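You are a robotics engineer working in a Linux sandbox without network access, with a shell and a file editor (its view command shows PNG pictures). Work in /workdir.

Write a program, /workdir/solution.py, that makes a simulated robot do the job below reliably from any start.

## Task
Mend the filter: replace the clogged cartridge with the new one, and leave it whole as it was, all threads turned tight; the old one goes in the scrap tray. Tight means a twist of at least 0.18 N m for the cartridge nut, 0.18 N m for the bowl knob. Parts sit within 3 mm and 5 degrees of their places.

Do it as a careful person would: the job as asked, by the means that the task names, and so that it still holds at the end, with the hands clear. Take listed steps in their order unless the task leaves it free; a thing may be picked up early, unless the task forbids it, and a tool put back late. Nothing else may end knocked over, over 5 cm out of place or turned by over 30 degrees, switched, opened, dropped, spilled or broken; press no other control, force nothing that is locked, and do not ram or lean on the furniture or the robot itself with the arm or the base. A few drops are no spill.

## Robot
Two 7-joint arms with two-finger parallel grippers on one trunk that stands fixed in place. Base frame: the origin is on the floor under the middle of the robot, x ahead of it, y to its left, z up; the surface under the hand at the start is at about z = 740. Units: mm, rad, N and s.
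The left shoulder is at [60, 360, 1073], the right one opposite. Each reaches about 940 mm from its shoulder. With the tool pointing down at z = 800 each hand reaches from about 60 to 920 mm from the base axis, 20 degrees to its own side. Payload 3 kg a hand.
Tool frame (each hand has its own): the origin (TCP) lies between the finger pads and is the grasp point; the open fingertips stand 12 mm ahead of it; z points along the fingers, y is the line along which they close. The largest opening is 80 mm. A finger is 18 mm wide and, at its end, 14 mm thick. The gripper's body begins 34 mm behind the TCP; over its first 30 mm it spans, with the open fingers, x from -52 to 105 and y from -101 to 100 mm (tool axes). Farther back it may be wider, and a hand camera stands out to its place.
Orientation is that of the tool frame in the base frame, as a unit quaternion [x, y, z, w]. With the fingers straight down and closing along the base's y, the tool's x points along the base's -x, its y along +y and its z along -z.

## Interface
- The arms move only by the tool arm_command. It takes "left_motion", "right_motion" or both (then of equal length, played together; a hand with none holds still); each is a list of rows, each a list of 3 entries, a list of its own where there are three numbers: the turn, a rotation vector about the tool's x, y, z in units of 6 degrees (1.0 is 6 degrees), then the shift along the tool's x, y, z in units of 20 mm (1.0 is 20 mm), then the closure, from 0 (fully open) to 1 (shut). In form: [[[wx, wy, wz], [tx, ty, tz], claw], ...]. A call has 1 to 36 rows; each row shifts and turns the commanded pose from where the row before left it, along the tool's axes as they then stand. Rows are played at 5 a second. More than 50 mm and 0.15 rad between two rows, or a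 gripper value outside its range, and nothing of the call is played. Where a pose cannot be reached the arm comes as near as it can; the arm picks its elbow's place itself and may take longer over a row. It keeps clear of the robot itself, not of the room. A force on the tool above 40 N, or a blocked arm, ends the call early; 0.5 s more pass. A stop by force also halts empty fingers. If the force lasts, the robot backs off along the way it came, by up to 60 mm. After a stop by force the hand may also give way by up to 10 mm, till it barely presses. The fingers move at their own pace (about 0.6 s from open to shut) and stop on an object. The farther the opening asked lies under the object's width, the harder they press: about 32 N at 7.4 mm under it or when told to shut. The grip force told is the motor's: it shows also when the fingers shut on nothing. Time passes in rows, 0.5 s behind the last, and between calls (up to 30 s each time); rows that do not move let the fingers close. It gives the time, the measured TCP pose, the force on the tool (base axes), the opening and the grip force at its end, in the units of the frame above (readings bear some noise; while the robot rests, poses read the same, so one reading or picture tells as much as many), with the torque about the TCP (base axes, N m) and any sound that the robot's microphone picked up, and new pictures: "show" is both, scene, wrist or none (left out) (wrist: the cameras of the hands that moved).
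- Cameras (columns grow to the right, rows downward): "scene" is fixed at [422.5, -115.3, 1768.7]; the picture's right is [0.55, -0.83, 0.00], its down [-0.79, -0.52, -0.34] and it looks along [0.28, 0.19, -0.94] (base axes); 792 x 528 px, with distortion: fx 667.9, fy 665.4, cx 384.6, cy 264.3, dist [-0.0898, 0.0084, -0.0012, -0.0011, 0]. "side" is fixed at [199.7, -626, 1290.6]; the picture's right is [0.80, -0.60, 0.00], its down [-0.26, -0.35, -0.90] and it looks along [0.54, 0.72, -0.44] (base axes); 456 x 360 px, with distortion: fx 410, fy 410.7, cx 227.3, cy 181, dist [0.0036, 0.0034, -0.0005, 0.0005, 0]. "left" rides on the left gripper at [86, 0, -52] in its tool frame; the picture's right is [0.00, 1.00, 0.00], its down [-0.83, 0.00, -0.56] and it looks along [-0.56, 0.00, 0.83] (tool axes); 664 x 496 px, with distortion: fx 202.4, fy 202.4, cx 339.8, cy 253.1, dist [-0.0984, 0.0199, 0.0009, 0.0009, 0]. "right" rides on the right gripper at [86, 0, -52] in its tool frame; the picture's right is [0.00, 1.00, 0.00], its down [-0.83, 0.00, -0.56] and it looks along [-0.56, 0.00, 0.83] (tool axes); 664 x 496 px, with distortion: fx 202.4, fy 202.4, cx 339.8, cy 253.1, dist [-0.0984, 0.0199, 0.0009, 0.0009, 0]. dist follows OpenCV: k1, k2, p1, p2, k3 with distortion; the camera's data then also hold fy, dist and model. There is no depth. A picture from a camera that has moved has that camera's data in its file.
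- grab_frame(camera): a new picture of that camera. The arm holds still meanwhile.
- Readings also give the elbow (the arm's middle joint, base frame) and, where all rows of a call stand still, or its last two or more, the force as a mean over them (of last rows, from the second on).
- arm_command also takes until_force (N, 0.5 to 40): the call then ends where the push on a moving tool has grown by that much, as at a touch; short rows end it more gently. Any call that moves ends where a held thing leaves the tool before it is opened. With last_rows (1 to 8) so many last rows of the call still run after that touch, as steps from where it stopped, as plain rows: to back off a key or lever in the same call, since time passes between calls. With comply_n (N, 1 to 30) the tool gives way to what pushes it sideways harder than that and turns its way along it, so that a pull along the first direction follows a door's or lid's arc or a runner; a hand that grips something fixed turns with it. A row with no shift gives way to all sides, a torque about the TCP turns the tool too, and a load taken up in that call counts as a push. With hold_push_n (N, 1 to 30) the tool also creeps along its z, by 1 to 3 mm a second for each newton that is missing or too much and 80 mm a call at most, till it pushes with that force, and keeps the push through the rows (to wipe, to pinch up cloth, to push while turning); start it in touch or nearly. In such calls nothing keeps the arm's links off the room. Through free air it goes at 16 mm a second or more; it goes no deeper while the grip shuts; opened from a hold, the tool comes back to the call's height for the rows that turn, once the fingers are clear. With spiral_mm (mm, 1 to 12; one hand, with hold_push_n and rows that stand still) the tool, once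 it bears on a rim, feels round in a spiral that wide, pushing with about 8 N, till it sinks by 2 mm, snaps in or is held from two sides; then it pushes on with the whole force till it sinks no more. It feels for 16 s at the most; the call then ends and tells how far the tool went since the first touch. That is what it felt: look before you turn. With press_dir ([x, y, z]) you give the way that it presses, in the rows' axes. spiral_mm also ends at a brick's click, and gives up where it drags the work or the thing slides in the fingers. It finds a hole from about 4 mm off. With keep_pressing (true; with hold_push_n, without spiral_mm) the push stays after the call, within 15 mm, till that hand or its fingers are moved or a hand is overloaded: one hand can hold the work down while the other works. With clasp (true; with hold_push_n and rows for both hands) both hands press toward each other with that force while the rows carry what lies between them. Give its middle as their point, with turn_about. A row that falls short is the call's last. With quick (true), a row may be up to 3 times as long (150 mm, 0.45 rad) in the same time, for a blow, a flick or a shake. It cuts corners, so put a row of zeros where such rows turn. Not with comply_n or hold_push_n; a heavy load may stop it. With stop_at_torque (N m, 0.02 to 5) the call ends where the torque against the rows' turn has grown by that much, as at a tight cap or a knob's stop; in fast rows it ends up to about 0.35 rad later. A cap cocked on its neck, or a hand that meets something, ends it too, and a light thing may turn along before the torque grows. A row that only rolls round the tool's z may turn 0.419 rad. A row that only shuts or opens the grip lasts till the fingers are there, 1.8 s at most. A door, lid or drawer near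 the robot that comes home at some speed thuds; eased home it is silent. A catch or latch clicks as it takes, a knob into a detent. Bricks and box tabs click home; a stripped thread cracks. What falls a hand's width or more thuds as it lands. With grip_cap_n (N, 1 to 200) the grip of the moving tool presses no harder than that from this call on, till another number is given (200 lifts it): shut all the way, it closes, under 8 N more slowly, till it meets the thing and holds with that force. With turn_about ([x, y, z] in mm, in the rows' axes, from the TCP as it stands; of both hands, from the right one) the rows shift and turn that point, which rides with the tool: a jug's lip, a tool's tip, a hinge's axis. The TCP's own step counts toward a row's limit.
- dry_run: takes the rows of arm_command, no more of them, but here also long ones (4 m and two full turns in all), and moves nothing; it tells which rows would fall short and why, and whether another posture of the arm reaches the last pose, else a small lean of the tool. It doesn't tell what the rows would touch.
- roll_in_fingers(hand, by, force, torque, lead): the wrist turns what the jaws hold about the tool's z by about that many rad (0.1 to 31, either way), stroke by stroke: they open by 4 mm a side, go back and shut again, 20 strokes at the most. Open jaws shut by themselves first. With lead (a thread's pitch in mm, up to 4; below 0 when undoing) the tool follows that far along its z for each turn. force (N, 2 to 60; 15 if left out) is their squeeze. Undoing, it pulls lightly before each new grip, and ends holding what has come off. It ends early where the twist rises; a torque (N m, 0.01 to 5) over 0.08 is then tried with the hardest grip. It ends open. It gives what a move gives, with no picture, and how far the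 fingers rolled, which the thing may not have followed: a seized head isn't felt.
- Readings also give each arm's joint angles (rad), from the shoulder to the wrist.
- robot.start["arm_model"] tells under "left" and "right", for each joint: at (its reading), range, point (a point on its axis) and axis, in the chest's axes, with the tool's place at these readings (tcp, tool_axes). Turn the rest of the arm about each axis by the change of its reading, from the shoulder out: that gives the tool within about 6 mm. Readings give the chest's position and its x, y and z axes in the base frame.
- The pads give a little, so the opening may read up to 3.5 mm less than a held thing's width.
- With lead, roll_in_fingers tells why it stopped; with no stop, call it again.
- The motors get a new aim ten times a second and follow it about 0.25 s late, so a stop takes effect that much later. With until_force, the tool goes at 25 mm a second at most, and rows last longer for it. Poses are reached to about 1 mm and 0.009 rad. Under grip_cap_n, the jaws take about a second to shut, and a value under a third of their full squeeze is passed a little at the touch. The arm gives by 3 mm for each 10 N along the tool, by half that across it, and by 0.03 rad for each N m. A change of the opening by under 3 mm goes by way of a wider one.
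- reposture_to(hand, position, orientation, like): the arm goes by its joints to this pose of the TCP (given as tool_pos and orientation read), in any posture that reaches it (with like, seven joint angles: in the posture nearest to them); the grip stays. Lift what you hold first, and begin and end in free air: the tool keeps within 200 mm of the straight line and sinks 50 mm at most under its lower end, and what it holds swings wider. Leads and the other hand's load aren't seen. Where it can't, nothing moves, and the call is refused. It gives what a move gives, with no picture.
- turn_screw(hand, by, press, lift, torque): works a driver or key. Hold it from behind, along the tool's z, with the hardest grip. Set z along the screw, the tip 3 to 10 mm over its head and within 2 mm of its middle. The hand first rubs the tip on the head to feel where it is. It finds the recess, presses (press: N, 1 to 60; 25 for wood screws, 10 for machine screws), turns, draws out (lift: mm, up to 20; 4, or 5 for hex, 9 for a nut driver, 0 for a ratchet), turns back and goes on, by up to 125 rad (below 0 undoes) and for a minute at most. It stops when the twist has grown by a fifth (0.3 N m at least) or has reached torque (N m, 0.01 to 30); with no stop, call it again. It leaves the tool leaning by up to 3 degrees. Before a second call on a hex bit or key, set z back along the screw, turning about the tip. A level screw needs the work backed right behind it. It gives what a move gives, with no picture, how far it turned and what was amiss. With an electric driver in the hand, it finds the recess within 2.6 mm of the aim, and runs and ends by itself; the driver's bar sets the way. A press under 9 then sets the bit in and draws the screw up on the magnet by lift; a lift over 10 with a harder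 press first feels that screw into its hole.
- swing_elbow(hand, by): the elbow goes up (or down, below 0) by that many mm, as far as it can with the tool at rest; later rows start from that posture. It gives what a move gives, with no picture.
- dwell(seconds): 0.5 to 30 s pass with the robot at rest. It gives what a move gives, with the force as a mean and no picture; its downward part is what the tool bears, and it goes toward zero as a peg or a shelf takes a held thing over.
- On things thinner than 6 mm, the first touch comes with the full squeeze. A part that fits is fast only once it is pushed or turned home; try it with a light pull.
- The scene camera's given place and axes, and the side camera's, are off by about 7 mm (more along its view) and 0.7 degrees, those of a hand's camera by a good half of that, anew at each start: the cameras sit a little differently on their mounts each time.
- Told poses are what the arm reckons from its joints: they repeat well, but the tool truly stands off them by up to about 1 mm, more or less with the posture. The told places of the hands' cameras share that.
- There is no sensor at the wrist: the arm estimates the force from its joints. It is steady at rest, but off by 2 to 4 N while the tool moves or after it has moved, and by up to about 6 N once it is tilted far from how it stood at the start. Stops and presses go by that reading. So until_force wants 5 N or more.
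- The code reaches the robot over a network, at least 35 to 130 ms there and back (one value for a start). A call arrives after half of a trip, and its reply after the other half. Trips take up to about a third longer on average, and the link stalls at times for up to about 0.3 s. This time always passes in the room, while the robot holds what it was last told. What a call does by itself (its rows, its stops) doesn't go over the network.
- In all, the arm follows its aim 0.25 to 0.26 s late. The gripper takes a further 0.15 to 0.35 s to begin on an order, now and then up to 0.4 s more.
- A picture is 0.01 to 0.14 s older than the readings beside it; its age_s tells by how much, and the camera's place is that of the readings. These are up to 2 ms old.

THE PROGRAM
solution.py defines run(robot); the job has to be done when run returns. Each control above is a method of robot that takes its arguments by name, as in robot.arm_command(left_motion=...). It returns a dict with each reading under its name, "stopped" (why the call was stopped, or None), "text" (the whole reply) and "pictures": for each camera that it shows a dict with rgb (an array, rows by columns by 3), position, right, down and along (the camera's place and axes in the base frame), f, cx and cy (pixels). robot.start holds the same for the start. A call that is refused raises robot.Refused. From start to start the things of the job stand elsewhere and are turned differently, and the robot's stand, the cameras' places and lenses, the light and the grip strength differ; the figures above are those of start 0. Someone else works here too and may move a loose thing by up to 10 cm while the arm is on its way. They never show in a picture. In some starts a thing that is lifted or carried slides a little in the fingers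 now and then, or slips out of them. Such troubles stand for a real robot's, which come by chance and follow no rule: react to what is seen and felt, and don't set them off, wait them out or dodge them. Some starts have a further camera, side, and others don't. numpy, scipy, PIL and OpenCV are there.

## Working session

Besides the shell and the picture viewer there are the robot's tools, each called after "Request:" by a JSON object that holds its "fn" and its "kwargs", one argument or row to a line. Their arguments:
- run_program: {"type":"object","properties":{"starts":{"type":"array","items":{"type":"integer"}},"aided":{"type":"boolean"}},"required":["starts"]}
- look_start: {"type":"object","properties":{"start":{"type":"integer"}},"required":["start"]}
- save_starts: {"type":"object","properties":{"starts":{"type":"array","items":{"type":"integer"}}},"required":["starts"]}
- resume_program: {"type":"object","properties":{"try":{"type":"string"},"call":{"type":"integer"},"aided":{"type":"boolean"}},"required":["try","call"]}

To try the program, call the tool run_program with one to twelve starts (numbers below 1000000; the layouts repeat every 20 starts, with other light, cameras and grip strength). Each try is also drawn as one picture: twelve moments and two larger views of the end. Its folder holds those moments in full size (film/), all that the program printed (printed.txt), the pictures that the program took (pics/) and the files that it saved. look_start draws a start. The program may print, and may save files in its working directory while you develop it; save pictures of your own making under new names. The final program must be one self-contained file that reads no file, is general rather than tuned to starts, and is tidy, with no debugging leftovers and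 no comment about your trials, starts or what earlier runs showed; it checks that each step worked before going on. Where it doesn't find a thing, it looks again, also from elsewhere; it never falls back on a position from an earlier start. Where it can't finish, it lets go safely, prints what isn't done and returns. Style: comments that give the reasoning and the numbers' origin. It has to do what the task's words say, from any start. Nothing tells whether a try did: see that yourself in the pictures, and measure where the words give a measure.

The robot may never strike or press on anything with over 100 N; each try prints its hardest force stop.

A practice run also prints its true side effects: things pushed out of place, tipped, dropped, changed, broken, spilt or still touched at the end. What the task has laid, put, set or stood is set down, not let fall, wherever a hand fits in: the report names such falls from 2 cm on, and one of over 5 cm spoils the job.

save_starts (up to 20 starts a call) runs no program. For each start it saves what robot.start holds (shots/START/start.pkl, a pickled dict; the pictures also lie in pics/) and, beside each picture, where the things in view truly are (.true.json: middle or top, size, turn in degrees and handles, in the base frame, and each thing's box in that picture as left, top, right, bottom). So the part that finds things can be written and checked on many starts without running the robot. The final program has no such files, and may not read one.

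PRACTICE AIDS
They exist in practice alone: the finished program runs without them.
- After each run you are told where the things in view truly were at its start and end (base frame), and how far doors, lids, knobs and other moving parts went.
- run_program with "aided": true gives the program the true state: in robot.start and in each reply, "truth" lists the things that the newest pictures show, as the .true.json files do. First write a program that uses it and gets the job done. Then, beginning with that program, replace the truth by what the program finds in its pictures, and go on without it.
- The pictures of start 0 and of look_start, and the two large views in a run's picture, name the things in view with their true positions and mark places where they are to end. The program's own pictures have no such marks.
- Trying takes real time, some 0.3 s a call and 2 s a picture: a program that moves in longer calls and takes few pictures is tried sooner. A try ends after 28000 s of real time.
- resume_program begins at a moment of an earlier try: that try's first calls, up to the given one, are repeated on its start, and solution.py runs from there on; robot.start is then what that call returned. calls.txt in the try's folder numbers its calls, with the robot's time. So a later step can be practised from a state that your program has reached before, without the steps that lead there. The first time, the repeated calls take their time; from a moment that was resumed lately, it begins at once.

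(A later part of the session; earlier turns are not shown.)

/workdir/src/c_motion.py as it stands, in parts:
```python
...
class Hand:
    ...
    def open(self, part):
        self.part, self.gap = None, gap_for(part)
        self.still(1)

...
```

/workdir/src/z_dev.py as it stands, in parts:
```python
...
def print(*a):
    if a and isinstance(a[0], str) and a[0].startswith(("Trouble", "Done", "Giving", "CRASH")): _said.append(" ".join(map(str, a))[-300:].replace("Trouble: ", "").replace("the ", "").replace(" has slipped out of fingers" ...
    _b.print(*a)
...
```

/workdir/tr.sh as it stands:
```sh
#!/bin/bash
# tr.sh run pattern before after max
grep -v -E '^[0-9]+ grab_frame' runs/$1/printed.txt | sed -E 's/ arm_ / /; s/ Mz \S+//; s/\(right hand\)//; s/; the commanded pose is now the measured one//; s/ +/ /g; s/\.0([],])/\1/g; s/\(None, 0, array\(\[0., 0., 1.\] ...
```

```bash
cd /workdir && grep -i "leant" runs/01[34]*/printed.txt | cut -c1-420 | head; grep -E '^1 \[' runs/013_start13/printed.txt | cut -c1-400; python3 - <<'E'
import pickle,glob,json
for f in sorted(glob.glob('/workdir/shots/*/start.pkl'),key=lambda s:int(s.split('/')[-2])):
    s=pickle.load(open(f,'rb'))
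    print(f.split('/')[-2],s['chest position'],s['chest axes'][0], list(s['pictures']))
E
ls; cat runs/018_start113/pics/000_left.json
```

```text
runs/013_start10/printed.txt:137 [600.4] arm_ [33] l p [420.5, 277.5, 1014.3] yl -1.81 0.156 F [0.7, -1.3, 1.2] Mz 0.11 op 79.6 0.2 q67 [1.154, -0.979] the left forearm leant on something, up to 70 N | hardest press of base, trunk or arm so far: 66 N | stops so far: 1 | stopped in row 20 (left hand): the arm was blocked; the commanded pose is now the measured one
runs/013_start10/printed.txt:139 [601.4] arm_ [15] l p [412.2, 287.5, 1018.0] yl -1.73 0.137 F [-3.0, -1.3, 0.1] Mz 0.09 op 79.6 0.0 q67 [1.18, -0.923] the left forearm leant on something, up to 46 N | hardest press of base, trunk or arm so far: 66 N | stops so far: 2 | stopped in row 3 (left hand): the arm was blocked (forearm on something outside); the commanded pose is now the measured one
runs/013_start13/printed.txt:24 [39.3] arm_ [27] l p [360.7, 349.8, 1039.2] yl 0.52 0.002 F [0.7, 0.0, -0.6] Mz 0.11 op 80.1 0.1 q67 [1.096, 0.721] the left forearm leant on something, up to 14 N | stops so far: 1 | stopped in row 24 (left hand): the arm was blocked (forearm on something outside); the commanded pose is now the measured one
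runs/014_start18/printed.txt:126 [572.5] arm_ [7, 7.0] r p [554.4, 128.8, 799.4] yl -2.10 0.709 F [1.6, 0.9, -0.7] Mz 0.1 op 79.5 0.1 q67 [0.051, -1.929] the right forearm leant on something, up to 44 N | hardest press of base, trunk or arm so far: 43 N | stops so far: 1 | stopped in row 7 (right hand): the arm was blocked (forearm on something outside); the commanded pose is now the measured one
runs/014_start18/printed.txt:127 [573.6] arm_ [4, 7.0] r p [556.3, 131.4, 801.1] yl -2.10 0.721 F [2.2, -0.7, 0.5] Mz 0.2 op 79.5 0.0 q67 [0.054, -1.909] the right forearm leant on something, up to 48 N | hardest press of base, trunk or arm so far: 45 N | stops so far: 2 | stopped in row 3 (right hand): the arm was blocked (forearm on something outside); the commanded pose is now the measured one
runs/014_start18/printed.txt:128 [576.2] arm_ [10] r p [556.2, 130.5, 916.6] yl -2.10 0.714 F [2.3, 0.3, -1.1] Mz 0.09 op 79.5 0.1 q67 [0.052, -2.459] the right forearm leant on something, up to 9 N | hardest press of base, trunk or arm so far: 45 N | stops so far: 2
runs/014_start18/printed.txt:142 [609.9] arm_ [7, 7.0] r p [553.0, 129.1, 795.8] yl -2.10 0.712 F [1.2, 0.7, -0.3] Mz 0.08 op 79.5 0.1 q67 [0.028, -1.826] the right forearm leant on something, up to 44 N | hardest press of base, trunk or arm so far: 45 N | stops so far: 3 | stopped in row 7 (right hand): the arm was blocked (forearm on something outside); the commanded pose is now the measured one
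runs/014_start18/printed.txt:143 [611.0] arm_ [3, 7.0] r p [554.5, 130.2, 796.7] yl -2.10 0.716 F [1.5, -1.1, -0.9] Mz 0.19 op 79.5 0.1 q67 [0.024, -1.824] the right forearm leant on something, up to 44 N | hardest press of base, trunk or arm so far: 45 N | stops so far: 4 | stopped in row 3 (right hand): the arm was blocked (forearm on something outside); the commanded pose is now the measured one
runs/014_start18/printed.txt:158 [647.5] arm_ [7, 7.0] r p [554.1, 129.9, 791.1] yl -2.10 0.716 F [3.2, -1.3, 0.0] Mz 0.22 op 79.5 0.2 q67 [-0.009, -1.719] the right forearm leant on something, up to 45 N | hardest press of base, trunk or arm so far: 45 N | stops so far: 5 | stopped in row 7 (right hand): the arm was blocked (forearm on something outside); the commanded pose is now the measured one
runs/014_start18/printed.txt:159 [648.9] arm_ [3, 7.0] r p [553.1, 128.9, 790.6] yl -2.11 0.714 F [2.9, -0.3, -0.8] Mz 0.28 op 79.5 0.1 q67 [-0.005, -1.716] the right forearm leant on something, up to 44 N | hardest press of base, trunk or arm so far: 45 N | stops so far: 6 | stopped in row 3 (right hand): the arm was blocked (forearm on something outside); the commanded pose is now the measured one
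1 [2.7] arm_ [10] l p [360.0, 349.9, 1039.5] yl -0.00 -0.000 F [-0.6, 0.2, 1.0] Mz -0.01 op 80.1 0.0 q67 [1.094, 0.183] 
0 [-0.0, -0.2, 1073.0] [1.0, 0.0004, 0.0] ['scene', 'right', 'left', 'side']
1 [0.0, 0.1, 1072.9] [1.0, 0.0004, 0.0] ['scene', 'right', 'left', 'side']
2 [-0.0, -0.0, 1073.1] [1.0, 0.0, 0.0] ['scene', 'right', 'left', 'side']
3 [0.1, 0.1, 1073.1] [1.0, 0.0004, 0.0] ['scene', 'right', 'left', 'side']
4 [0.1, 0.1, 1073.1] [1.0, 0.0004, 0.0] ['scene', 'right', 'left', 'side']
5 [-0.1, -0.1, 1073.0] [1.0, 0.0, 0.0] ['scene', 'right', 'left', 'side']
6 [0.1, -0.0, 1073.0] [1.0, 0.0, 0.0] ['scene', 'right', 'left', 'side']
7 [0.0, -0.1, 1072.9] [1.0, 0.0004, 0.0] ['scene', 'right', 'left', 'side']
8 [-0.1, -0.0, 1072.9] [1.0, 0.0, 0.0] ['scene', 'right', 'left', 'side']
9 [-0.1, 0.1, 1073.1] [1.0, 0.0004, 0.0] ['scene', 'right', 'left', 'side']
10 [0.3, -0.0, 1073.0] [1.0, 0.0004, 0.0] ['scene', 'right', 'left', 'side']
11 [0.2, -0.1, 1073.0] [1.0, 0.0, 0.0] ['scene', 'right', 'left', 'side']
12 [0.1, -0.0, 1073.0] [1.0, 0.0004, 0.0] ['scene', 'right', 'left', 'side']
13 [0.1, -0.2, 1073.1] [1.0, 0.0004, 0.0] ['scene', 'right', 'left', 'side']
14 [-0.1, 0.0, 1073.1] [1.0, 0.0, 0.0] ['scene', 'right', 'left', 'side']
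15 [0.2, 0.0, 1072.9] [1.0, 0.0, 0.0] ['scene', 'right', 'left', 'side']
16 [0.1, 0.1, 1073.0] [1.0, 0.0, 0.0] ['scene', 'right', 'left', 'side']
17 [-0.0, 0.1, 1073.1] [1.0, 0.0004, 0.0] ['scene', 'right', 'left', 'side']
18 [0.2, -0.1, 1073.0] [1.0, 0.0, 0.0] ['scene', 'right', 'left', 'side']
19 [-0.0, 0.1, 1072.8] [1.0, 0.0004, 0.0] ['scene', 'right', 'left', 'side']
build.sh
dev.py
e1.py
e2.py
ed.py
lib0.py
mont.py
old
pics
runs
shots
slides.py
slips.py
solution.py
src
start0
t0.py
t1.py
t2.py
t3.py
t4.py
t5.py
t6.py
t7.py
t8.py
t9.py
tr.sh
tv1.py
tv2.py
tv3.py
tv4.py
tv5.py
v
vis0.py
{"position": [321.7, 40.5, 1119.9], "right": [-0.0026, 1.0, 0.0013], "down": [0.8272, 0.0014, 0.562], "along": [0.562, 0.0026, -0.8272], "f": 202.4, "cx": 339.8, "cy": 253.1, "fy": 202.4, "dist": [-0.0984, 0.0199, 0.0009, 0.0009, 0], "model": "radial", "age_s": 0.039}
```

Request:
{"fn": "save_starts", "kwargs": {
  "starts": [113,33,53,73,93,28,36,25,34,21]
}}

```text
shots/113: start.pkl, pics/000_scene.true.json, pics/000_right.true.json, pics/000_left.true.json, pics/000_side.true.json
shots/33: start.pkl, pics/000_scene.true.json, pics/000_right.true.json, pics/000_left.true.json, pics/000_side.true.json
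shots/53: start.pkl, pics/000_scene.true.json, pics/000_right.true.json, pics/000_left.true.json, pics/000_side.true.json
shots/73: start.pkl, pics/000_scene.true.json, pics/000_right.true.json, pics/000_left.true.json, pics/000_side.true.json
shots/93: start.pkl, pics/000_scene.true.json, pics/000_right.true.json, pics/000_left.true.json, pics/000_side.true.json
shots/28: start.pkl, pics/000_scene.true.json, pics/000_right.true.json, pics/000_left.true.json, pics/000_side.true.json
shots/36: start.pkl, pics/000_scene.true.json, pics/000_right.true.json, pics/000_left.true.json, pics/000_side.true.json
shots/25: start.pkl, pics/000_scene.true.json, pics/000_right.true.json, pics/000_left.true.json, pics/000_side.true.json
shots/34: start.pkl, pics/000_scene.true.json, pics/000_right.true.json, pics/000_left.true.json, pics/000_side.true.json
shots/21: start.pkl, pics/000_scene.true.json, pics/000_right.true.json, pics/000_left.true.json, pics/000_side.true.json
```

```bash
cd /workdir && python3 - <<'E'
import pickle,glob,json
for n in (13,113,33,53,73,93,8,28,16,36):
    s=pickle.load(open(f'/workdir/shots/{n}/start.pkl','rb'))
    print(n,s['chest position'],s['left_tool_pos'],s['left_elbow'],s['left_joint angles'], list(s['pictures']))
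E
python3 - <<'E'
import cv2,numpy as np
a=cv2.imread('/workdir/shots/113/pics/000_side.png');b=cv2.imread('/workdir/shots/113/pics/000_left.png');c=cv2.imread('/workdir/shots/113/pics/000_scene.png');d=cv2.imread('/workdir/shots/13/pics/000_scene.png')
f=lambda i:cv2.resize(i,(792,560))
cv2.imwrite('/workdir/v/a.png',np.vstack([np.hstack([f(a),f(b)]),np.hstack([f(c),f(d)])]))
E
```

```text
13 [0.1, -0.2, 1073.1] [406.3, 57.8, 1067.6] [51.0, 349.8, 1399.2] [0.553, -0.26, 0.157, 2.363, 0.047, 1.037, 0.681] ['scene', 'right', 'left', 'side']
113 [-0.0, -0.0, 1073.0] [408.7, 40.0, 1067.9] [64.1, 345.2, 1398.9] [0.613, -0.218, 0.124, 2.321, 0.031, 1.037, 0.719] ['scene', 'right', 'left', 'side']
33 [-0.0, 0.1, 1073.1] [333.8, 39.3, 1173.5] [4.0, 389.0, 1392.8] [0.684, -0.443, 0.15, 2.253, 0.066, 1.325, 0.805] ['scene', 'right', 'left', 'side']
53 [-0.0, -0.1, 1073.0] [624.0, 129.8, 1078.0] [188.7, 312.0, 1368.8] [0.311, 0.18, 0.082, 1.819, -0.016, 1.143, 0.398] ['scene', 'right', 'left', 'side']
73 [-0.0, 0.1, 1072.8] [647.9, 170.7, 1116.3] [193.9, 321.0, 1367.9] [0.227, 0.185, 0.093, 1.714, -0.017, 1.243, 0.326] ['scene', 'right', 'left', 'side']
93 [-0.1, -0.0, 1073.3] [408.3, 48.7, 1079.2] [52.9, 348.0, 1399.0] [0.553, -0.25, 0.166, 2.321, 0.047, 1.066, 0.695] ['scene', 'right', 'left', 'side']
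8 [-0.1, -0.0, 1072.9] [568.2, 133.6, 1161.4] [130.0, 328.0, 1391.1] [0.332, -0.019, 0.087, 1.859, 0.0, 1.304, 0.417] ['scene', 'right', 'left', 'side']
28 [0.0, -0.2, 1073.0] [651.1, 174.3, 1081.6] [200.8, 319.9, 1365.1] [0.237, 0.209, 0.073, 1.77, -0.017, 1.162, 0.316] ['scene', 'right', 'left', 'side']
16 [0.1, 0.1, 1073.0] [506.4, 110.8, 1133.9] [87.9, 339.0, 1398.1] [0.407, -0.15, 0.096, 2.079, 0.016, 1.213, 0.496] ['scene', 'right', 'left', 'side']
36 [0.1, -0.1, 1073.0] [532.5, 159.1, 1103.7] [98.1, 340.3, 1397.0] [0.314, -0.126, 0.086, 2.128, 0.009, 1.14, 0.393] ['scene', 'right', 'left', 'side']
```

View /workdir/v/a.png

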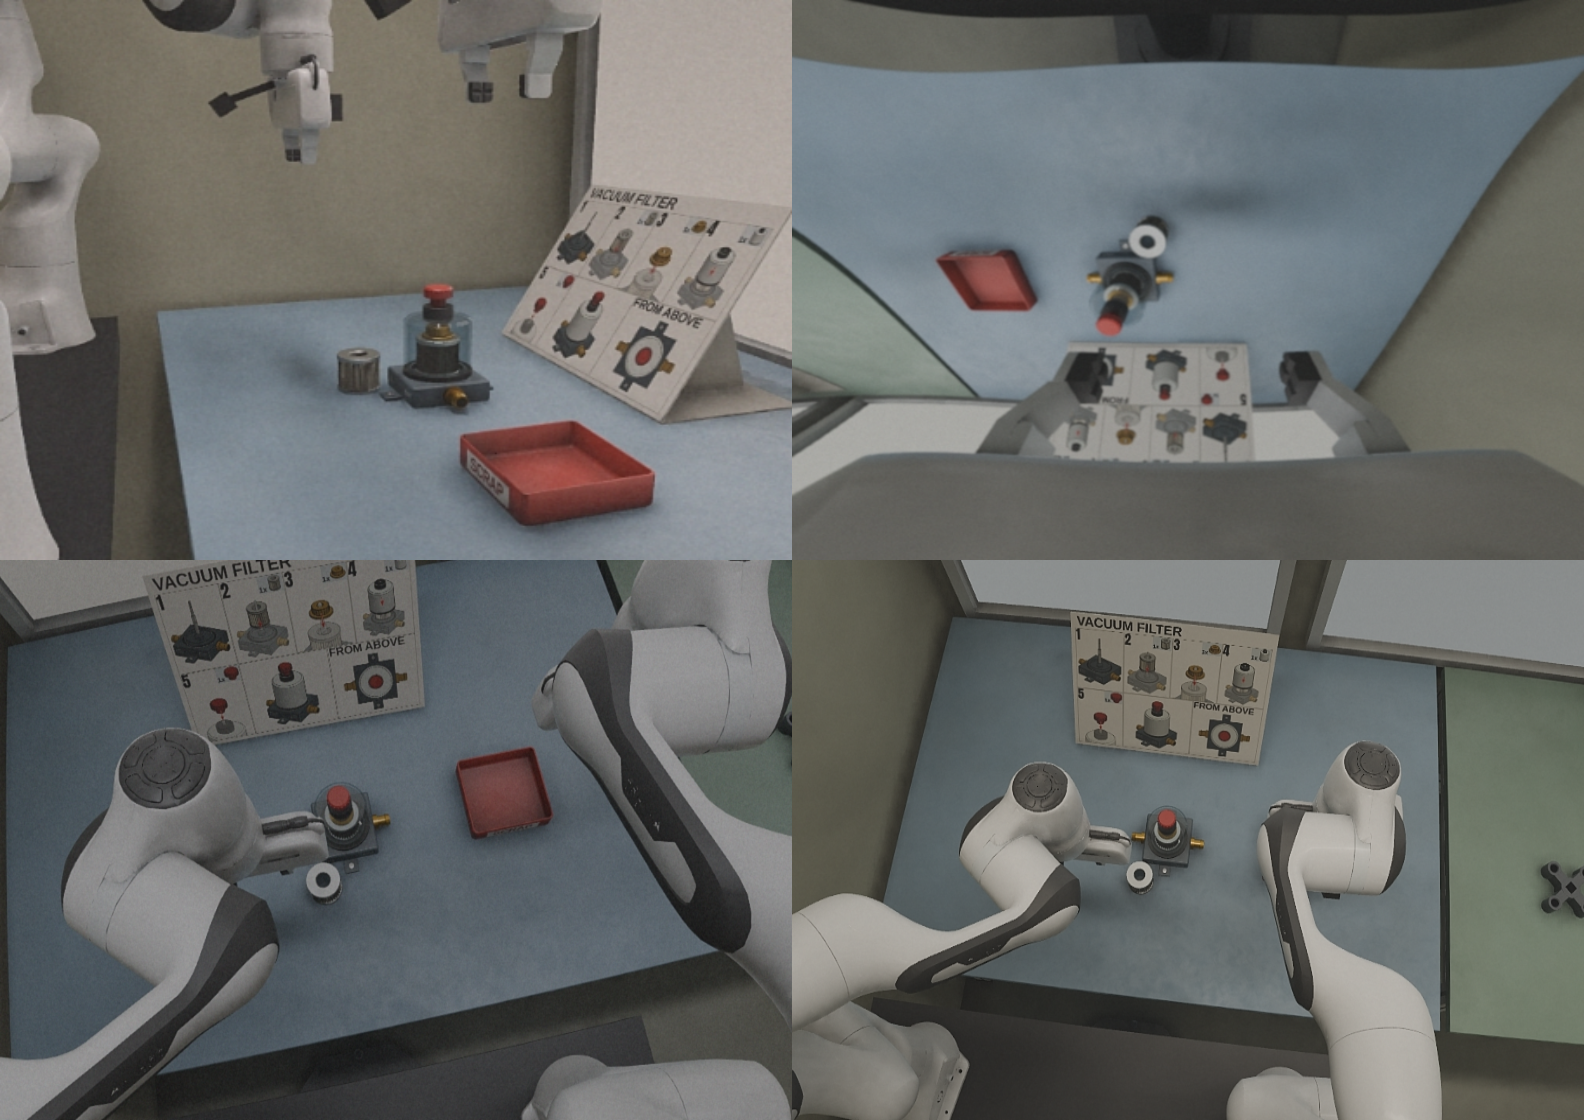

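```bash
cd /workdir && W=260 ./tr.sh 018_start118 'is stuck' 22 22
```

```text
 ## stance right cartridge nut -0.01 0.0 0.01 81.0
65 [288.8] [5] r p [484.5, -49.4, 918.5] yl 0.03 -0.002 F [1.1, 0.9, 0] op 53.6 0.0 q [0, 0.7, 0.6] el [166, -282, 1372] 
66 [291.2] [9] r p [700.2, 71.4, 918] yl -0.01 0.002 F [0, -0.5, 1.4] op 53.6 0.0 q [0, 1.2, 0.6] el [308, -192, 1203] 
67 [292.7] [5] r p [700.1, 70.7, 859.4] yl -0.01 0.000 F [0.3, -0.2, 1.9] op 53.6 0.1 q [0, 1.1, 0.6] el [315, -188, 1182] 
 ## on stud cartridge nut -0.45 0.77
69 [293.9] [3, 7] r p [700.3, 70.5, 848.8] yl -0.01 -0.002 F [0.2, 0.7, 2.2] op 53.6 0.1 q [-0, 1.1, 0.6] el [317, -186, 1176] 
70 [295.1] [3, 7] r p [700.2, 70.4, 845.1] yl -0.01 0.000 F [-0.4, 0.5, 2.5] op 53.6 0.1 q [0, 1, 0.6] el [317, -187, 1175] 
71 [346.6] roll ['right', -12.57, 30, 0.7, -1] r p [699.9, 70.5, 847.3] yl 3.14 0.000 F [1.8, 1.6, 0.6] op 44.1 0.2 q [-0.5, 1.1, -2.4] el [344, -227, 1164] fingers rolled: -12.566 | strokes: 5
72 [347.5] [2, 7] r p [700.5, 70.6, 845] yl 3.14 -0.002 F [-0.3, 0.6, 1.3] op 44.1 0.1 q [-0.5, 1.1, -2.4] el [345, -228, 1163] 
73 [407.7] roll ['right', -12.57, 30, 0.7, -1] r p [700.3, 70.7, 847] yl 3.13 0.006 F [-0.4, 1.1, 2.6] op 44.5 0.0 q [-0.5, 1.1, -2.4] el [343, -226, 1165] fingers rolled: -12.566 | strokes: 5
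74 [408.7] [2, 7] r p [700.3, 70.4, 845.1] yl 3.13 0.006 F [0.2, 0.3, 0.5] op 44.5 0.0 q [-0.4, 1.1, -2.4] el [344, -228, 1165] 
75 [469] roll ['right', -12.57, 30, 0.7, -1] r p [700.6, 70.6, 847.1] yl 3.13 0.006 F [0.3, 0.3, 0.9] op 44.5 0.0 q [-0.4, 1.1, -2.4] el [343, -226, 1164] fingers rolled: -12.566 | strokes: 5
76 [470] [2, 7] r p [700.4, 70.9, 845.6] yl 3.13 0.004 F [0.3, 0.7, 1.2] op 44.5 0.0 q [-0.4, 1.1, -2.4] el [344, -227, 1164] 
77 [517.4] roll ['right', -12.57, 30, 0.7, -1] r p [700.1, 71.6, 852.1] yl -2.11 0.002 F [0.2, -0.6, -1] op 28.5 29.3 q [-0.6, 1.1, -3.3] el [350, -239, 1161] fingers rolled: -10.472 | strokes: 4 | stopped: it has come off its thread and is still held
78 [518.8] [5, 7] r p [700.5, 70.9, 847.1] yl -2.10 0.000 F [1.2, 0.4, 1.6] op 28.5 30.5 q [-0.6, 1.1, -3.3] el [351, -239, 1158] stopped in row 4 : TOUCH
79 [520] [1] r p [700.7, 70.8, 847.4] yl -2.10 -0.000 F [-1, 0.1, 0.8] op 54.3 0.0 q [-0.6, 1.1, -3.4] el [351, -239, 1158] 
80 [527.1] [33] r p [700.8, 70.4, 850.7] yl -0.01 0.004 F [0.8, 1.1, -0.3] op 54.3 0.0 q [0.1, 1.1, 0.6] el [314, -184, 1177] 
81 [528.5] [4, 7] r p [700.4, 71, 845.1] yl -0.01 0.002 F [-0.1, 0.6, 1.7] op 54.3 0.1 q [0, 1, 0.6] el [315, -182, 1173] 
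82 [529.6] [1] r p [700.4, 70.7, 845.8] yl -0.01 0.002 F [-0.7, 0.5, 0.6] op 28.5 30.1 q [0, 1.1, 0.6] el [315, -182, 1174] stops so far: 1, the hardest at 40 N | stopped in row 1 : the force on the tool passed its limit at 40 N (the readings are from after th
 ## grip cartridge nut [698.6 70.7 828.3] [-1.55 0.14 0. ] 0.63
84 [531.1] [4, 14] r p [700.4, 70.7, 845.8] yl -0.01 0.004 F [-0.5, 1.2, 0.5] op 28.5 30.2 q [0, 1.1, 0.6] el [315, -182, 1173] stops so far: 1, the hardest at 40 N | stopped in row 4 : TOUCH
85 [532.3] [1] r p [700.4, 70.7, 845.9] yl -0.01 0.004 F [-0.7, 0.6, 1.1] op 54.3 0.1 q [0, 1.1, 0.6] el [315, -182, 1173] stops so far: 1, the hardest at 40 N
Trouble: the cartridge nut is stuck
86 [534.2] [7] r p [700.4, 70.2, 918.2] yl -0.01 0.004 F [0.3, 0.9, 0.2] op 54.3 0.1 q [0, 1.2, 0.6] el [306, -190, 1204] stops so far: 1, the hardest at 40 N
87 [535.4] [3] r p [657.5, 42.2, 971.4] yl -0.00 0.000 F [0.5, 2, 0.8] op 54.3 0.1 q [0, 1.1, 0.6] el [266, -215, 1280] stops so far: 1, the hardest at 40 N
88 [536.1] [1] r p [657, 41.9, 972.4] yl -0.00 0.002 F [0.2, 0.4, -0.1] op 54.3 0.1 q [0, 1.1, 0.6] el [267, -215, 1280] stops so far: 1, the hardest at 40 N
 ## spot cartridge nut ([700, 71, 826], 0.8, 0) (False, 0, 0) (False, 0, 0) (False, 0, 0)
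 ## stance right cartridge nut -0.01 0 0.01 107.35
91 [539.5] [3] r p [700.5, 70.2, 918.4] yl -0.01 -0.006 F [0.8, 0.2, 0.1] op 54.3 0.0 q [0, 1.2, 0.6] el [305, -189, 1205] stops so far: 1, the hardest at 40 N
92 [540.8] [3] r p [700.3, 70.9, 882.3] yl -0.01 -0.002 F [0.7, 0.6, 0.6] op 54.3 0.0 q [0, 1.1, 0.6] el [310, -187, 1192] stops so far: 1, the hardest at 40 N
 ## spot cartridge nut ([700, 71, 827], 0.8, 0) ([688, 70, 822], 0.56, 0) (False, 0, 0) (False, 0, 0)
 ## stance right cartridge nut -0.01 0.0 0.01 86.15
95 [542.8] [2] r p [700.4, 70.8, 865] yl -0.01 -0.004 F [0.8, -0.3, 2] op 54.3 0.0 q [0, 1.1, 0.6] el [312, -185, 1185] stops so far: 1, the hardest at 40 N
 ## on stud cartridge nut 4.75 0.77
97 [544.2] [4, 7] r p [700.3, 70.6, 848.7] yl -0.01 0.002 F [0.4, 0.6, 3.4] op 54.3 0.0 q [0, 1.1, 0.6] el [315, -183, 1175] stops so far: 1, the hardest at 40 N
98 [545.4] [3, 7] r p [700.4, 70.5, 844.8] yl -0.01 0.002 F [0.8, 0.3, 1.9] op 54.3 0.1 q [0, 1.1, 0.6] el [316, -183, 1173] stops so far: 1, the hardest at 40 N
99 [578.3] roll ['right', -12.57, 30, 0.7, -1] r p [701.8, 70.5, 847.4] yl 3.13 0.000 F [0.3, 0.1, 0.8] op 44.5 0.0 q [-0.4, 1.1, -2.4] el [345, -228, 1163] stops so far: 1, the hardest at 40 N | fingers rolled: -5.603 | strokes: 4 | stopped: it turns too hard
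100 [579.5] [3, 7] r p [700.5, 70.5, 844.6] yl 3.13 0.000 F [-0.7, -0.2, 1.5] op 44.5 0.0 q [-0.4, 1.1, -2.4] el [345, -228, 1164] stops so far: 1, the hardest at 40 N
101 [644] roll ['right', -12.57, 30, 0.7, -1] r p [698.4, 70.7, 851.4] yl 3.11 0.004 F [0.4, -1.3, 0.8] op 44.1 0.0 q [-0.4, 1.1, -2.3] el [343, -228, 1170] stops so far: 1, the hardest at 40 N | fingers rolled: -12.566 | strokes: 5
102 [645.1] [1] r p [698.4, 70.7, 851.4] yl 3.11 0.004 F [0.2, -0.8, 1] op 54.3 0.0 q [-0.4, 1.1, -2.3] el [343, -228, 1170] stops so far: 1, the hardest at 40 N
103 [650.5] [24] r p [700.4, 69.8, 855.6] yl -0.01 0.004 F [0.8, 1.2, 1.9] op 54.3 0.1 q [0, 1.1, 0.6] el [314, -184, 1179] stops so far: 1, the hardest at 40 N
104 [651.6] [2, 7] r p [700.4, 70.8, 850] yl -0.01 0.004 F [1.6, 0.6, 1.7] op 54.3 0.0 q [0, 1.1, 0.6] el [315, -184, 1176] stops so far: 1, the hardest at 40 N
105 [652.7] [3, 7] r p [700.3, 70.7, 845.1] yl -0.01 -0.006 F [0.5, 0.5, 1.9] op 54.3 0.0 q [0, 1, 0.6] el [315, -183, 1176] stops so far: 1, the hardest at 40 N
106 [653.9] [1] r p [700.3, 70.6, 845.3] yl -0.01 -0.006 F [-0.1, 1.6, 2.5] op 28.5 30.4 q [0, 1, 0.6] el [315, -183, 1176] stops so far: 1, the hardest at 40 N
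 ## grip cartridge nut [698.5 70.8 828.3] [-1.65 0.24 0. ] 0.62
```

```bash
cd /workdir && W=260 ./tr.sh 018_start110 'did not go down' 62 12
```

```text
 ## stance right filter bowl -0.03 0.0 0.03 123.0
264 [1014.6] [7] r p [649.4, 19.2, 996.3] yl -0.04 -0.004 F [-0.2, -1.6, -0.3] op 37.6 35.9 q [-0, 1.1, 0.6] el [259, -240, 1302] 
265 [1015.4] [1] r p [649.9, 20.3, 986.3] yl -0.03 -0.004 F [1, -2.2, 0.8] op 37.6 36.1 q [-0, 1.1, 0.6] el [262, -239, 1300] 
 ## hold filter bowl same 0.69 fit 0.67 0 [-1.2 0.03 1. ] [649.28 20.52 892.9 ]
267 [1016.9] [1] r p [648.8, 20.6, 981.7] yl -0.03 -0.006 F [-0.3, -1.8, -1.6] op 37.6 35.6 q [-0, 1.1, 0.6] el [262, -239, 1299] 
268 [1024.6] [36, 7] r p [648.9, 21.1, 874] yl -0.03 -0.004 F [-0.1, -0.7, 0.5] op 37.6 36.3 q [-0.1, 0.9, 0.6] el [287, -224, 1264] 
269 [1026.4] [7, 7] r p [649.5, 21.2, 864.3] yl -0.03 -0.006 F [0.4, -0.1, 1.5] op 37.6 36.3 q [-0.1, 0.9, 0.6] el [290, -222, 1259] stopped in row 6 : TOUCH
 ## hold filter bowl same 0.52 fit 0.51 0 [-1.4 0.04 1.2 ] [648.87 21.23 771.1 ]
271 [1028.3] [1] r p [649.2, 20.3, 864.3] yl -0.03 0.004 F [0.4, -0.4, 1.1] op 63.6 0.1 q [-0.1, 0.9, 0.6] el [291, -223, 1259] 
272 [1029.2] [2] r p [649.1, 20.1, 887.5] yl -0.03 0.006 F [-0.7, -1.9, 1.7] op 63.6 0.0 q [-0.1, 0.9, 0.6] el [285, -225, 1268] 
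 ## on stud filter bowl 0.4 0.58
 ## stance right bowl knob -0.03 0.0 0.03 26.24
275 [1031.3] [3] r p [649, 20.3, 918.2] yl -0.03 0.008 F [-1.3, 0, 1.3] op 58.6 0.0 q [-0.1, 1, 0.6] el [277, -230, 1279] 
276 [1033.3] [7] r p [518.8, -125.5, 921.2] yl -0.03 -0.006 F [0.8, -1.9, 0] op 58.6 0.1 q [-0, 0.7, 0.5] el [169, -306, 1376] 
277 [1034.1] [1] r p [519.7, -125.9, 921.3] yl -0.03 -0.004 F [-0.2, -1.8, 0.3] op 58.6 0.0 q [-0, 0.7, 0.5] el [170, -306, 1376] 
 ## confirm bowl knob [ 518.49 -127.35 740. ] [-0.98 -1.01 0. ] 0.86
 ## stance right bowl knob -0.03 0.0 0.03 27.48
280 [1038.1] [12] r p [518.1, -126.5, 788.6] yl -0.03 -0.004 F [-1.9, -1.4, 1.2] op 58.6 0.0 q [-0.1, 0.4, 0.5] el [250, -270, 1323] 
 ## confirm bowl knob [ 519.39 -126.38 740. ] [0.89 0.97 0. ] 0.79
282 [1044.8] [6, 7] r p [519.2, -125.9, 763.2] yl -0.03 0.006 F [-1.1, -2.6, 0] op 58.6 0.0 q [-0, 0.3, 0.5] el [266, -264, 1308] 
283 [1046] [3, 7] r p [519.1, -126.6, 759.3] yl -0.03 0.006 F [-0.5, -2, 1] op 58.6 0.1 q [-0, 0.3, 0.5] el [268, -263, 1305] 
284 [1047.1] [1] r p [519.1, -126.7, 759.2] yl -0.03 0.006 F [-0.4, -2, 1] op 32.8 35.9 q [-0, 0.3, 0.5] el [268, -263, 1305] 
 ## grip bowl knob [ 519.9 -126.5 740. ] [ 0.51 -0.12 0. ] 0.65
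286 [1048.6] [4, 14] r p [518.9, -126.9, 769.3] yl -0.03 0.006 F [0, -1.9, -0.2] op 32.8 36.4 q [-0, 0.3, 0.5] el [262, -266, 1312] 
287 [1051.8] [13] r p [518.3, -127.1, 921.8] yl -0.03 0.006 F [0.5, -2.2, 0] op 32.8 36.0 q [-0, 0.7, 0.5] el [170, -307, 1376] 
 ## hold bowl knob same 0.68 fit 0.67 0 [-1.8 0.06 1.2 ] [ 517.3 -126.84 903.8 ]
 ## tray moved [ 758.5 -142.5] [ 655. -258.]
 ## stance right bowl knob -0.03 0.0 0.03 104.3
290 [1055.1] [7] r p [648, 21.2, 921.4] yl -0.03 -0.006 F [-1.2, -1.1, 0.4] op 32.8 36.1 q [-0.1, 1, 0.6] el [276, -232, 1282] 
291 [1055.9] [1] r p [648, 21, 911.1] yl -0.03 -0.008 F [-1.4, -1.6, 2.2] op 32.8 35.9 q [-0.1, 0.9, 0.6] el [278, -231, 1279] 
 ## hold bowl knob same 0.65 fit 0.64 0 [-2.4 0.07 1.6 ] [646.67 21.19 893.51]
293 [1057.3] [1] r p [648.2, 19.8, 906.3] yl -0.03 0.002 F [0, -1.3, 1.9] op 32.7 36.3 q [-0.1, 0.9, 0.6] el [281, -231, 1276] 
294 [1059.4] [9, 7] r p [649.1, 20.6, 890.9] yl -0.03 0.002 F [0.8, -1.4, 1.6] op 32.8 35.9 q [-0.1, 0.9, 0.6] el [285, -228, 1270] stopped in row 7 : TOUCH
 ## hold bowl knob same 0.66 fit 0.66 0 [-1.2 0.03 0.8 ] [648.78 20.84 872.5 ]
296 [1061.2] [1] r p [648.8, 19.7, 890.9] yl -0.03 0.002 F [0.9, -0.5, 0.4] op 58.8 0.0 q [-0.1, 0.9, 0.6] el [285, -229, 1270] 
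297 [1062.3] [3] r p [648.2, 19.7, 919.9] yl -0.03 0.002 F [0.3, -1.9, 1.6] op 58.8 0.0 q [-0.1, 1, 0.6] el [277, -233, 1282] 
 ## on stud bowl knob 6.15 0.74
299 [1064] [5, 7] r p [649.3, 20.3, 895.9] yl -0.03 0.002 F [-0.8, -0.6, 3.4] op 58.8 0.1 q [-0.1, 0.9, 0.6] el [284, -229, 1272] 
300 [1065.2] [3, 7] r p [649.6, 20.4, 891] yl -0.03 0.002 F [-0.6, -0.5, 2.9] op 58.8 0.1 q [-0.1, 0.9, 0.6] el [285, -228, 1270] 
301 [1068.3] roll ['right', 15.71, 25, 0.3, 1] r p [649.4, 20.6, 891.2] yl -0.03 -0.006 F [-0.8, -0.5, 1.8] op 33.0 19.2 q [-0.1, 0.9, 0.6] el [284, -228, 1270] fingers rolled: 0.0 | strokes: 0 | stopped: the grip shut on nothing
 ## turns bowl knob 0.0 the grip shut on nothing
302 [1069.5] [3] r p [649.2, 20.7, 917.4] yl -0.03 -0.006 F [-0.3, -3.6, -0.1] op 59.0 0.0 q [-0.1, 0.9, 0.6] el [277, -232, 1280] 
303 [1071] [5] r p [649.6, 20.6, 920.2] yl 0.58 -0.002 F [0.5, -1.9, 1.5] op 59.0 0.1 q [-0.1, 1, 0.1] el [285, -243, 1279] 
304 [1071.8] [1] r p [649.5, 20.6, 920.3] yl 0.57 -0.002 F [0.4, -2, 1.1] op 59.0 0.0 q [-0.1, 1, 0.1] el [285, -243, 1279] 
 ## on stud bowl knob 5.55 0.76
 ## stance right bowl knob -0.03 0.0 0.06 104.3
307 [1073.7] [5] r p [649.6, 20.6, 919.8] yl -0.03 0.000 F [-1.5, -2.4, 2.4] op 59.0 0.0 q [-0.1, 1, 0.6] el [278, -232, 1280] 
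308 [1074.5] [1] r p [649.4, 20.4, 920.9] yl -0.03 0.000 F [-1.7, -2.4, 1.3] op 59.0 0.1 q [-0.1, 1, 0.6] el [277, -233, 1281] 
 ## on stud bowl knob 5.95 0.75
310 [1076.4] [6, 7] r p [649.6, 20.8, 894.5] yl -0.03 0.000 F [0.8, -0.4, 2] op 59.0 0.0 q [-0.1, 0.9, 0.6] el [284, -229, 1271] 
311 [1077.6] [3, 7] r p [649.9, 20.6, 891] yl -0.03 0.000 F [1.1, -0.7, 1.7] op 59.0 0.1 q [-0.1, 0.9, 0.6] el [285, -228, 1270] 
312 [1090.2] roll ['right', -12.57, 30, 0.7, -1] r p [649.5, 21.5, 896] yl -1.95 -0.002 F [-0.9, -1.4, -0.9] op 32.9 28.2 q [-0.7, 1.1, -3.4] el [339, -313, 1236] fingers rolled: -4.363 | strokes: 2 | stopped: it has come off its thread and is still held
313 [1091.6] [4, 7] r p [649.7, 21.5, 891.7] yl -1.95 -0.001 F [-0.5, -0.3, 2.3] op 32.8 36.1 q [-0.7, 1.1, -3.4] el [340, -313, 1234] stopped in row 4 : TOUCH
314 [1092.8] [1] r p [649.2, 20.6, 891.7] yl -1.95 -0.001 F [-0.8, -0.6, 1.6] op 58.8 0.0 q [-0.7, 1.1, -3.4] el [340, -314, 1235] 
315 [1100.3] [34] r p [649.2, 20.9, 895.2] yl -0.03 0.006 F [-1.1, -1.8, 2.6] op 58.8 0.2 q [-0, 0.9, 0.6] el [283, -227, 1271] 
316 [1101.5] [3, 7] r p [649.8, 20.7, 891.3] yl -0.03 -0.004 F [-1.6, -0.7, 2.7] op 58.8 0.1 q [-0.1, 0.9, 0.6] el [283, -226, 1270] 
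317 [1102.7] [1] r p [649.8, 20.7, 890.9] yl -0.03 -0.002 F [-1.9, -1, 1.6] op 32.8 35.9 q [-0.1, 0.9, 0.6] el [283, -225, 1269] 
 ## grip bowl knob [649.4 20.5 872.3] [-0.18 -0.08 0. ] 0.67
319 [1104.2] [4, 14] r p [649.7, 20.6, 901] yl -0.03 -0.002 F [-1.9, -2.8, -0.1] op 32.8 35.8 q [-0.1, 0.9, 0.6] el [281, -227, 1274] 
320 [1105.1] [2] r p [649.7, 20.7, 920.5] yl -0.03 -0.002 F [-1.3, -2.8, -0.2] op 32.8 36.5 q [-0.1, 1, 0.6] el [276, -230, 1280] 
 ## hold bowl knob same 0.67 fit 0.67 0 [-1. 0.03 0.6 ] [648.3 20.53 902.5 ]
 ## tray moved [ 656. -259.] [ 758.5 -142.5]
Trouble: the bowl knob did not go down to its seat
 ## stance right bowl knob -0.03 0.0 0.03 18.0
323 [1108.2] [7] r p [520.9, -126.7, 920.3] yl -0.03 0.002 F [0.8, 0, 1.4] op 32.7 36.2 q [-0, 0.7, 0.5] el [171, -306, 1375] 
324 [1111] [11] r p [520.6, -126.2, 798.3] yl -0.03 0.002 F [0.5, -2.2, 2.9] op 32.7 36.0 q [-0, 0.4, 0.5] el [245, -273, 1328] 
 ## hold bowl knob same 0.73 fit 0.74 0 [-0.2 0.01 0. ] [ 519.93 -126.28 779.7 ]
326 [1115.3] [17, 7] r p [520.8, -126.1, 759.1] yl -0.04 0.004 F [-0.7, -2.5, 1.6] op 32.7 35.3 q [-0, 0.3, 0.5] el [268, -261, 1305] stopped in row 15 : TOUCH
327 [1116.5] [1] r p [520.8, -126.1, 759.1] yl -0.04 0.004 F [-0.9, -2.6, 1.6] op 58.7 0.1 q [-0, 0.3, 0.5] el [268, -262, 1305] 
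328 [1117.7] [3] r p [520.5, -126.4, 787.6] yl -0.04 0.002 F [-0.6, -1.6, 0.8] op 58.7 0.0 q [-0, 0.4, 0.5] el [251, -270, 1322] 
 ## confirm bowl knob [ 520.49 -125.98 740. ] [0.2 0.2 0. ] 0.79
330 [1126] [11] r p [520.2, -126.1, 917.4] yl -0.04 0.004 F [0.1, -1.2, -0.7] op 58.7 0.0 q [-0, 0.7, 0.5] el [173, -305, 1375] 
331 [1127.2] [3] r p [484.5, -143.5, 971.4] yl -0.00 -0.008 F [-0.9, -0.9, 1.7] op 58.7 0.1 q [0, 0.8, 0.5] el [112, -332, 1394] 
332 [1127.9] [1] r p [484.8, -143, 972.5] yl 0.01 -0.004 F [-1.8, -1.1, 1.9] op 58.7 0.1 q [-0, 0.8, 0.5] el [113, -331, 1394] 
 ## spot bowl knob ([650, 21, 877], 0.13, 0) (False, 0, 0) ([520, -128, 740], 0.91, 0) ([541, -126, 748], 0.81, 60)
```

```bash
cd /workdir && W=235 ./tr.sh 018_start117 'is not where it stood' 5 75
```

```text
 ## confirm new cartridge [738.05 131.28 740. ] [-1.75 0.28 0. ] 0.89
 ## moved bowl knob [ 594.8 -132.4 740. ] [ 593.12 -141.18 740. ] 0.79
 ## stance right new cartridge -1.66 0.35 4.93 5.66
185 [607.8] [10] r p [737.8, 132.1, 814.2] yl -1.66 0.353 F [-1.9, 0.5, -0.8] op 79.7 0.0 q [0.4, 0.9, 2] el [330, -178, 1090] 
 ## confirm new cartridge [731.99 117.69 740. ] [ -6.06 -13.6 0. ] 0.19
Trouble: the new cartridge is not where it stood
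187 [610.5] [9] r p [737.9, 132.1, 918] yl -1.66 0.353 F [-1.5, 1.4, -1] op 79.7 0.1 q [0.4, 1, 2.1] el [323, -183, 1150] 
188 [614.2] [14] r p [643.2, 62.3, 972] yl 0.01 0.002 F [0.9, 0.9, -0.8] op 79.7 0.0 q [0, 1.1, 0.6] el [263, -211, 1280] 
189 [615] [1] r p [643.1, 62.2, 971.9] yl 0.00 0.002 F [0.7, 1.3, -0.7] op 79.7 0.1 q [0, 1.1, 0.6] el [264, -210, 1280] 
 ## moved new cartridge [711.8 207.8 740. ] [738.05 131.28 740. ] 0.8
 ## moved bowl knob [ 592.8 -140. 740. ] [ 594.8 -132.4 740. ] 0.89
 ## spot new cartridge ([701, 20, 765], 0.31, 0) ([712, 208, 740], 0.8, 0) ([933, -171, 767], 0.55, 90)
 ## no stance right new cartridge [711.8 207.8 832. ] 0 0
191 [627.2] [18] r p [359, -320, 1040.5] yl -0.01 -0.002 F [-0.8, 2.1, 0.4] op 79.7 0.0 q [-0.2, 1.1, 0.3] el [-93, -437, 1351] 
 ## stance left new cartridge -0.0 0 0.0 52.0
193 [630.7] [13] l p [711.6, 208.1, 917.7] yl -0.00 0.004 F [0.6, -2, 1.4] op 79.9 0.0 q [-0.1, 0.9, 0.3] el [288, 317, 1303] 
194 [632.9] [8] l p [711.4, 208.2, 832.6] yl -0.00 0.000 F [0.1, -0.6, 0.8] op 79.9 0.1 q [-0.1, 0.7, 0.3] el [317, 311, 1268] 
 ## spot new cartridge ([701, 20, 766], 0.11, 0) ([712, 210, 740], 0.45, 0) ([740, 214, 767], 0.39, 90)
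196 [641.6] [9] l p [711.9, 208.6, 932.1] yl 0.00 -0.000 F [0.8, 0, -0.4] op 79.9 0.0 q [-0.1, 0.9, 0.3] el [283, 318, 1308] 
197 [645.1] [14] l p [360.8, 320.1, 1039.4] yl -0.00 -0.002 F [-0.3, -0.8, 0.5] op 79.9 0.0 q [0, 1.1, 0.1] el [-101, 374, 1357] 
198 [647.6] [9] r p [513.8, -146, 972.2] yl 0.00 0.006 F [-0.8, 1.6, 1.7] op 79.7 0.1 q [0, 0.8, 0.4] el [135, -325, 1389] 
199 [648.4] [1] r p [514.8, -146.4, 972.1] yl 0.00 0.004 F [-1.1, 1.6, 1.9] op 79.7 0.1 q [0, 0.8, 0.4] el [135, -325, 1389] 
 ## spot new cartridge ([701, 20, 767], 0.37, 0) ([624, -23, 740], 0.41, 0) ([803, 21, 767], 0.59, 90)
 ## stance right new cartridge -1.52 0.7 2.95 14.87
269 [669.6] [13] r p [803.2, 19.2, 919.6] yl -1.52 0.702 F [-1.5, 1.6, -2.1] op 79.7 0.0 q [0.8, 1.1, 1.5] el [358, -250, 1148] 
270 [671.2] [5] r p [802.8, 19.9, 860.1] yl -1.52 0.702 F [-0.1, 0.9, -1] op 79.7 0.1 q [0.8, 1, 1.5] el [364, -247, 1115] 
 ## spot new cartridge ([701, 20, 766], 0.24, 0) ([905, -12, 740], 0.28, 0) ([906, -45, 767], 0.3, 90)
272 [677.7] [5] r p [802.6, 20.1, 918.4] yl -1.52 0.702 F [-2.2, -0.3, -1.9] op 79.7 0.1 q [0.8, 1.1, 1.5] el [359, -250, 1146] 
273 [681] [13] r p [522.8, 140.3, 971.5] yl 0.01 -0.006 F [-1.1, 1.3, 0.1] op 79.7 0.2 q [0, 1, 0.8] el [206, -190, 1311] 
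274 [681.9] [1] r p [524.2, 140.2, 971.5] yl -0.01 0.006 F [-1.8, -0.8, -0.1] op 79.7 0.1 q [0, 1, 0.8] el [207, -190, 1310] 
 ## spot new cartridge ([701, 20, 766], 0.36, 0) ([642, 63, 740], 0.43, 0) ([693, 203, 767], 0.61, 90)
 ## stance right new cartridge -1.36 0.7 3.02 28.86
347 [704.5] [12] r p [692.6, 203.2, 917.7] yl -1.36 0.699 F [-0.5, -0.2, -1.2] op 79.7 0.1 q [0.7, 1, 1.6] el [322, -177, 1140] 
348 [706.1] [5] r p [691.9, 203.8, 858.9] yl -1.36 0.698 F [-2, 1.1, -1.2] op 79.7 0.0 q [0.7, 1, 1.6] el [326, -173, 1105] 
 ## spot new cartridge ([701, 20, 765], 0.01, 0) ([711, 208, 740], 0.89, 0) ([685, 214, 767], 0.43, 90)
 ## no stance right new cartridge [710.6 207.8 782. ] 0 0
 ## no stance right new cartridge [710.6 207.8 782. ] 0 0
350 [714.6] [7] r p [692.5, 203.6, 931.9] yl -1.36 0.697 F [-1.2, 0.8, -2.8] op 79.7 0.2 q [0.7, 1, 1.7] el [321, -178, 1146] 
351 [721.5] [31] r p [359.9, -319.9, 1039.3] yl 0.00 -0.000 F [-0.2, 1, -1.6] op 79.7 0.1 q [-0.4, 1.1, 0.4] el [-77, -492, 1339] 
 ## stance left new cartridge -0.0 0 0.0 34.8
353 [724.9] [13] l p [710, 207.8, 921] yl -0.00 0.004 F [-0.5, 1, 0.6] op 79.9 0.0 q [-0.1, 0.9, 0.3] el [286, 318, 1305] 
354 [725.8] [1] l p [710.7, 207.9, 921.8] yl -0.00 0.000 F [0.3, 0.8, -0.2] op 79.9 0.0 q [-0.1, 0.9, 0.3] el [286, 318, 1305] 
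 ## confirm new cartridge [716.54 207.6 740. ] [ 5.94 -0.2 0. ] 0.79
 ## stance left new cartridge -0.0 0 0.0 34.79
357 [730.5] [10] l p [717, 207.5, 814.5] yl -0.00 0.000 F [-1, -0.2, 0.4] op 79.9 0.0 q [-0.1, 0.7, 0.3] el [327, 310, 1255] 
 ## confirm new cartridge [710.53 207.06 740. ] [-6.01 -0.54 0. ] 0.76
359 [737] [1] l p [710.6, 207.3, 814.1] yl -0.00 0.000 F [0.5, 0.3, 1.4] op 79.9 0.1 q [-0.1, 0.7, 0.3] el [324, 310, 1259] 
 ## confirm new cartridge [710.18 206.87 740. ] [-0.35 -0.19 0. ] 0.63
361 [745] [6, 7] l p [710.5, 206.7, 785.8] yl -0.00 0.000 F [1, 0.2, 0.9] op 79.9 0.1 q [-0.1, 0.7, 0.3] el [333, 308, 1244] 
362 [746.2] [3, 7] l p [709.5, 206.5, 781.8] yl -0.00 0.000 F [-0.2, -0.1, 0.9] op 79.9 0.1 q [-0.1, 0.7, 0.3] el [335, 308, 1242] 
363 [747.7] [1] l p [710, 206.5, 782] yl -0.00 0.000 F [-0.2, -0.4, 1] op 54.0 39.1 q [-0.1, 0.7, 0.3] el [335, 307, 1242] 
 ## grip new cartridge [715. 207.5 740. ] [4.82 0.63 0. ] 0.32
365 [749.4] [4, 14] l p [709.4, 207, 791.4] yl -0.00 0.000 F [-0.9, -0.5, -0.4] op 54.0 39.0 q [-0.1, 0.7, 0.3] el [331, 308, 1248] 
366 [752.7] [13] l p [709.4, 207.4, 944.1] yl -0.00 0.000 F [1, 0, -0.8] op 53.8 39.1 q [-0.1, 0.9, 0.3] el [278, 319, 1313] 
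 ## hold new cartridge same 0.36 fit 0.57 -0.03 [ 11.66 0. -12.23] [726.06 208.4 889.87]
 ## moved cartridge nut [549.6 128.8 740. ] [536.14 126.59 740. ] 0.86
 ## no stance left new cartridge [ 476. -248. 782.] 21 21
 ## stance left new cartridge -0.0 0 0.0 39.2
390 [758.7] [2] l p [709.2, 207.3, 955.7] yl -0.00 0.000 F [1.1, -0.3, -0.9] op 53.8 38.5 q [-0, 1, 0.3] el [274, 319, 1316] 
391 [760.7] [6] l p [533.5, 240.5, 956] yl -0.00 -0.002 F [0.7, -0.5, 0] op 53.8 38.8 q [0, 0.7, 0.2] el [137, 340, 1390] 
392 [763.5] [11] l p [533.4, 240.3, 833] yl -0.00 0.000 F [-1.1, -0.7, 1.2] op 53.8 38.7 q [-0.1, 0.4, 0.3] el [222, 328, 1355] 
 ## hold new cartridge same 0.54 fit 0.54 -0.03 [ 0.02 0. -0.08] [550.08 241.3 778.69]
394 [768.2] [17, 7] l p [533.8, 240.2, 783.8] yl -0.00 0.000 F [0.4, -1, 1.3] op 53.8 39.1 q [-0.1, 0.3, 0.3] el [258, 321, 1329] 
Trouble: the new cartridge finds nothing to stand on
 ## no stance left new cartridge [ 476. -248. 782.] 21 21
 ## stance left new cartridge -0.0 0 0.0 39.2
417 [773.3] [5] l p [534.3, 240.6, 834] yl -0.00 0.000 F [-0.7, 0.7, -2.3] op 53.8 38.9 q [-0.1, 0.4, 0.3] el [222, 328, 1355] 
 ## hold new cartridge same 0.54 fit 0.55 -0.03 [-0.18 0. 0.32] [550.78 241.6 780.09]
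419 [778] [17, 7] l p [533.9, 240.4, 784.6] yl -0.00 0.000 F [0.3, -0.6, 0.5] op 53.8 39.3 q [-0.1, 0.3, 0.3] el [258, 321, 1330] 
Trouble: the new cartridge finds nothing to stand on
 ## no stance left new cartridge [ 476. -248. 782.] 21 21
 ## stance left new cartridge -0.0 0 0.0 39.2
442 [783] [5] l p [532.6, 241.6, 835.1] yl -0.00 0.000 F [0.4, -1.1, -1] op 54.0 0.0 q [-0.1, 0.4, 0.3] el [220, 328, 1356] 
 ## hold new cartridge same 0.19 fit 0.29 0 [ 5.8 0. -17.2] [555.06 242.6 763.67]
444 [784.5] [12, 7] l p [532.6, 241.6, 834.9] yl -0.00 0.000 F [0.7, -1.2, 0.1] op 42.0 0.0 q [-0.1, 0.4, 0.3] el [220, 328, 1356] stopped in row 1 (left hand): the held thing left the tool
Trouble: the new cartridge has slipped out of the fingers
445 [785.9] [1] l p [532.5, 241.6, 834.9] yl -0.00 0.000 F [0.9, -1.3, -0.1] op 79.9 0.1 q [-0.1, 0.4, 0.3] el [220, 328, 1356] 
446 [788.4] [9] l p [532.9, 241.7, 932] yl -0.00 0.000 F [-0.3, -0.1, 0.4] op 79.9 0.0 q [-0, 0.7, 0.2] el [151, 338, 1386] 
447 [790.9] [9] l p [359.9, 319.4, 1039.8] yl -0.00 -0.002 F [0.5, -0.4, 0.3] op 79.9 0.1 q [0, 1.1, 0.1] el [-102, 376, 1356] 
448 [794.9] [17] r p [604.4, 113.4, 972.3] yl -0.00 0.002 F [-1.5, 0.3, 1.3] op 79.7 0.1 q [0.2, 1.1, 0.6] el [233, -172, 1276] 
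449 [795.9] [1] r p [603.4, 112.8, 972.2] yl -0.00 0.000 F [-0.1, 0.6, 0.9] op 79.7 0.1 q [0.2, 1.1, 0.6] el [232, -173, 1278] 
```

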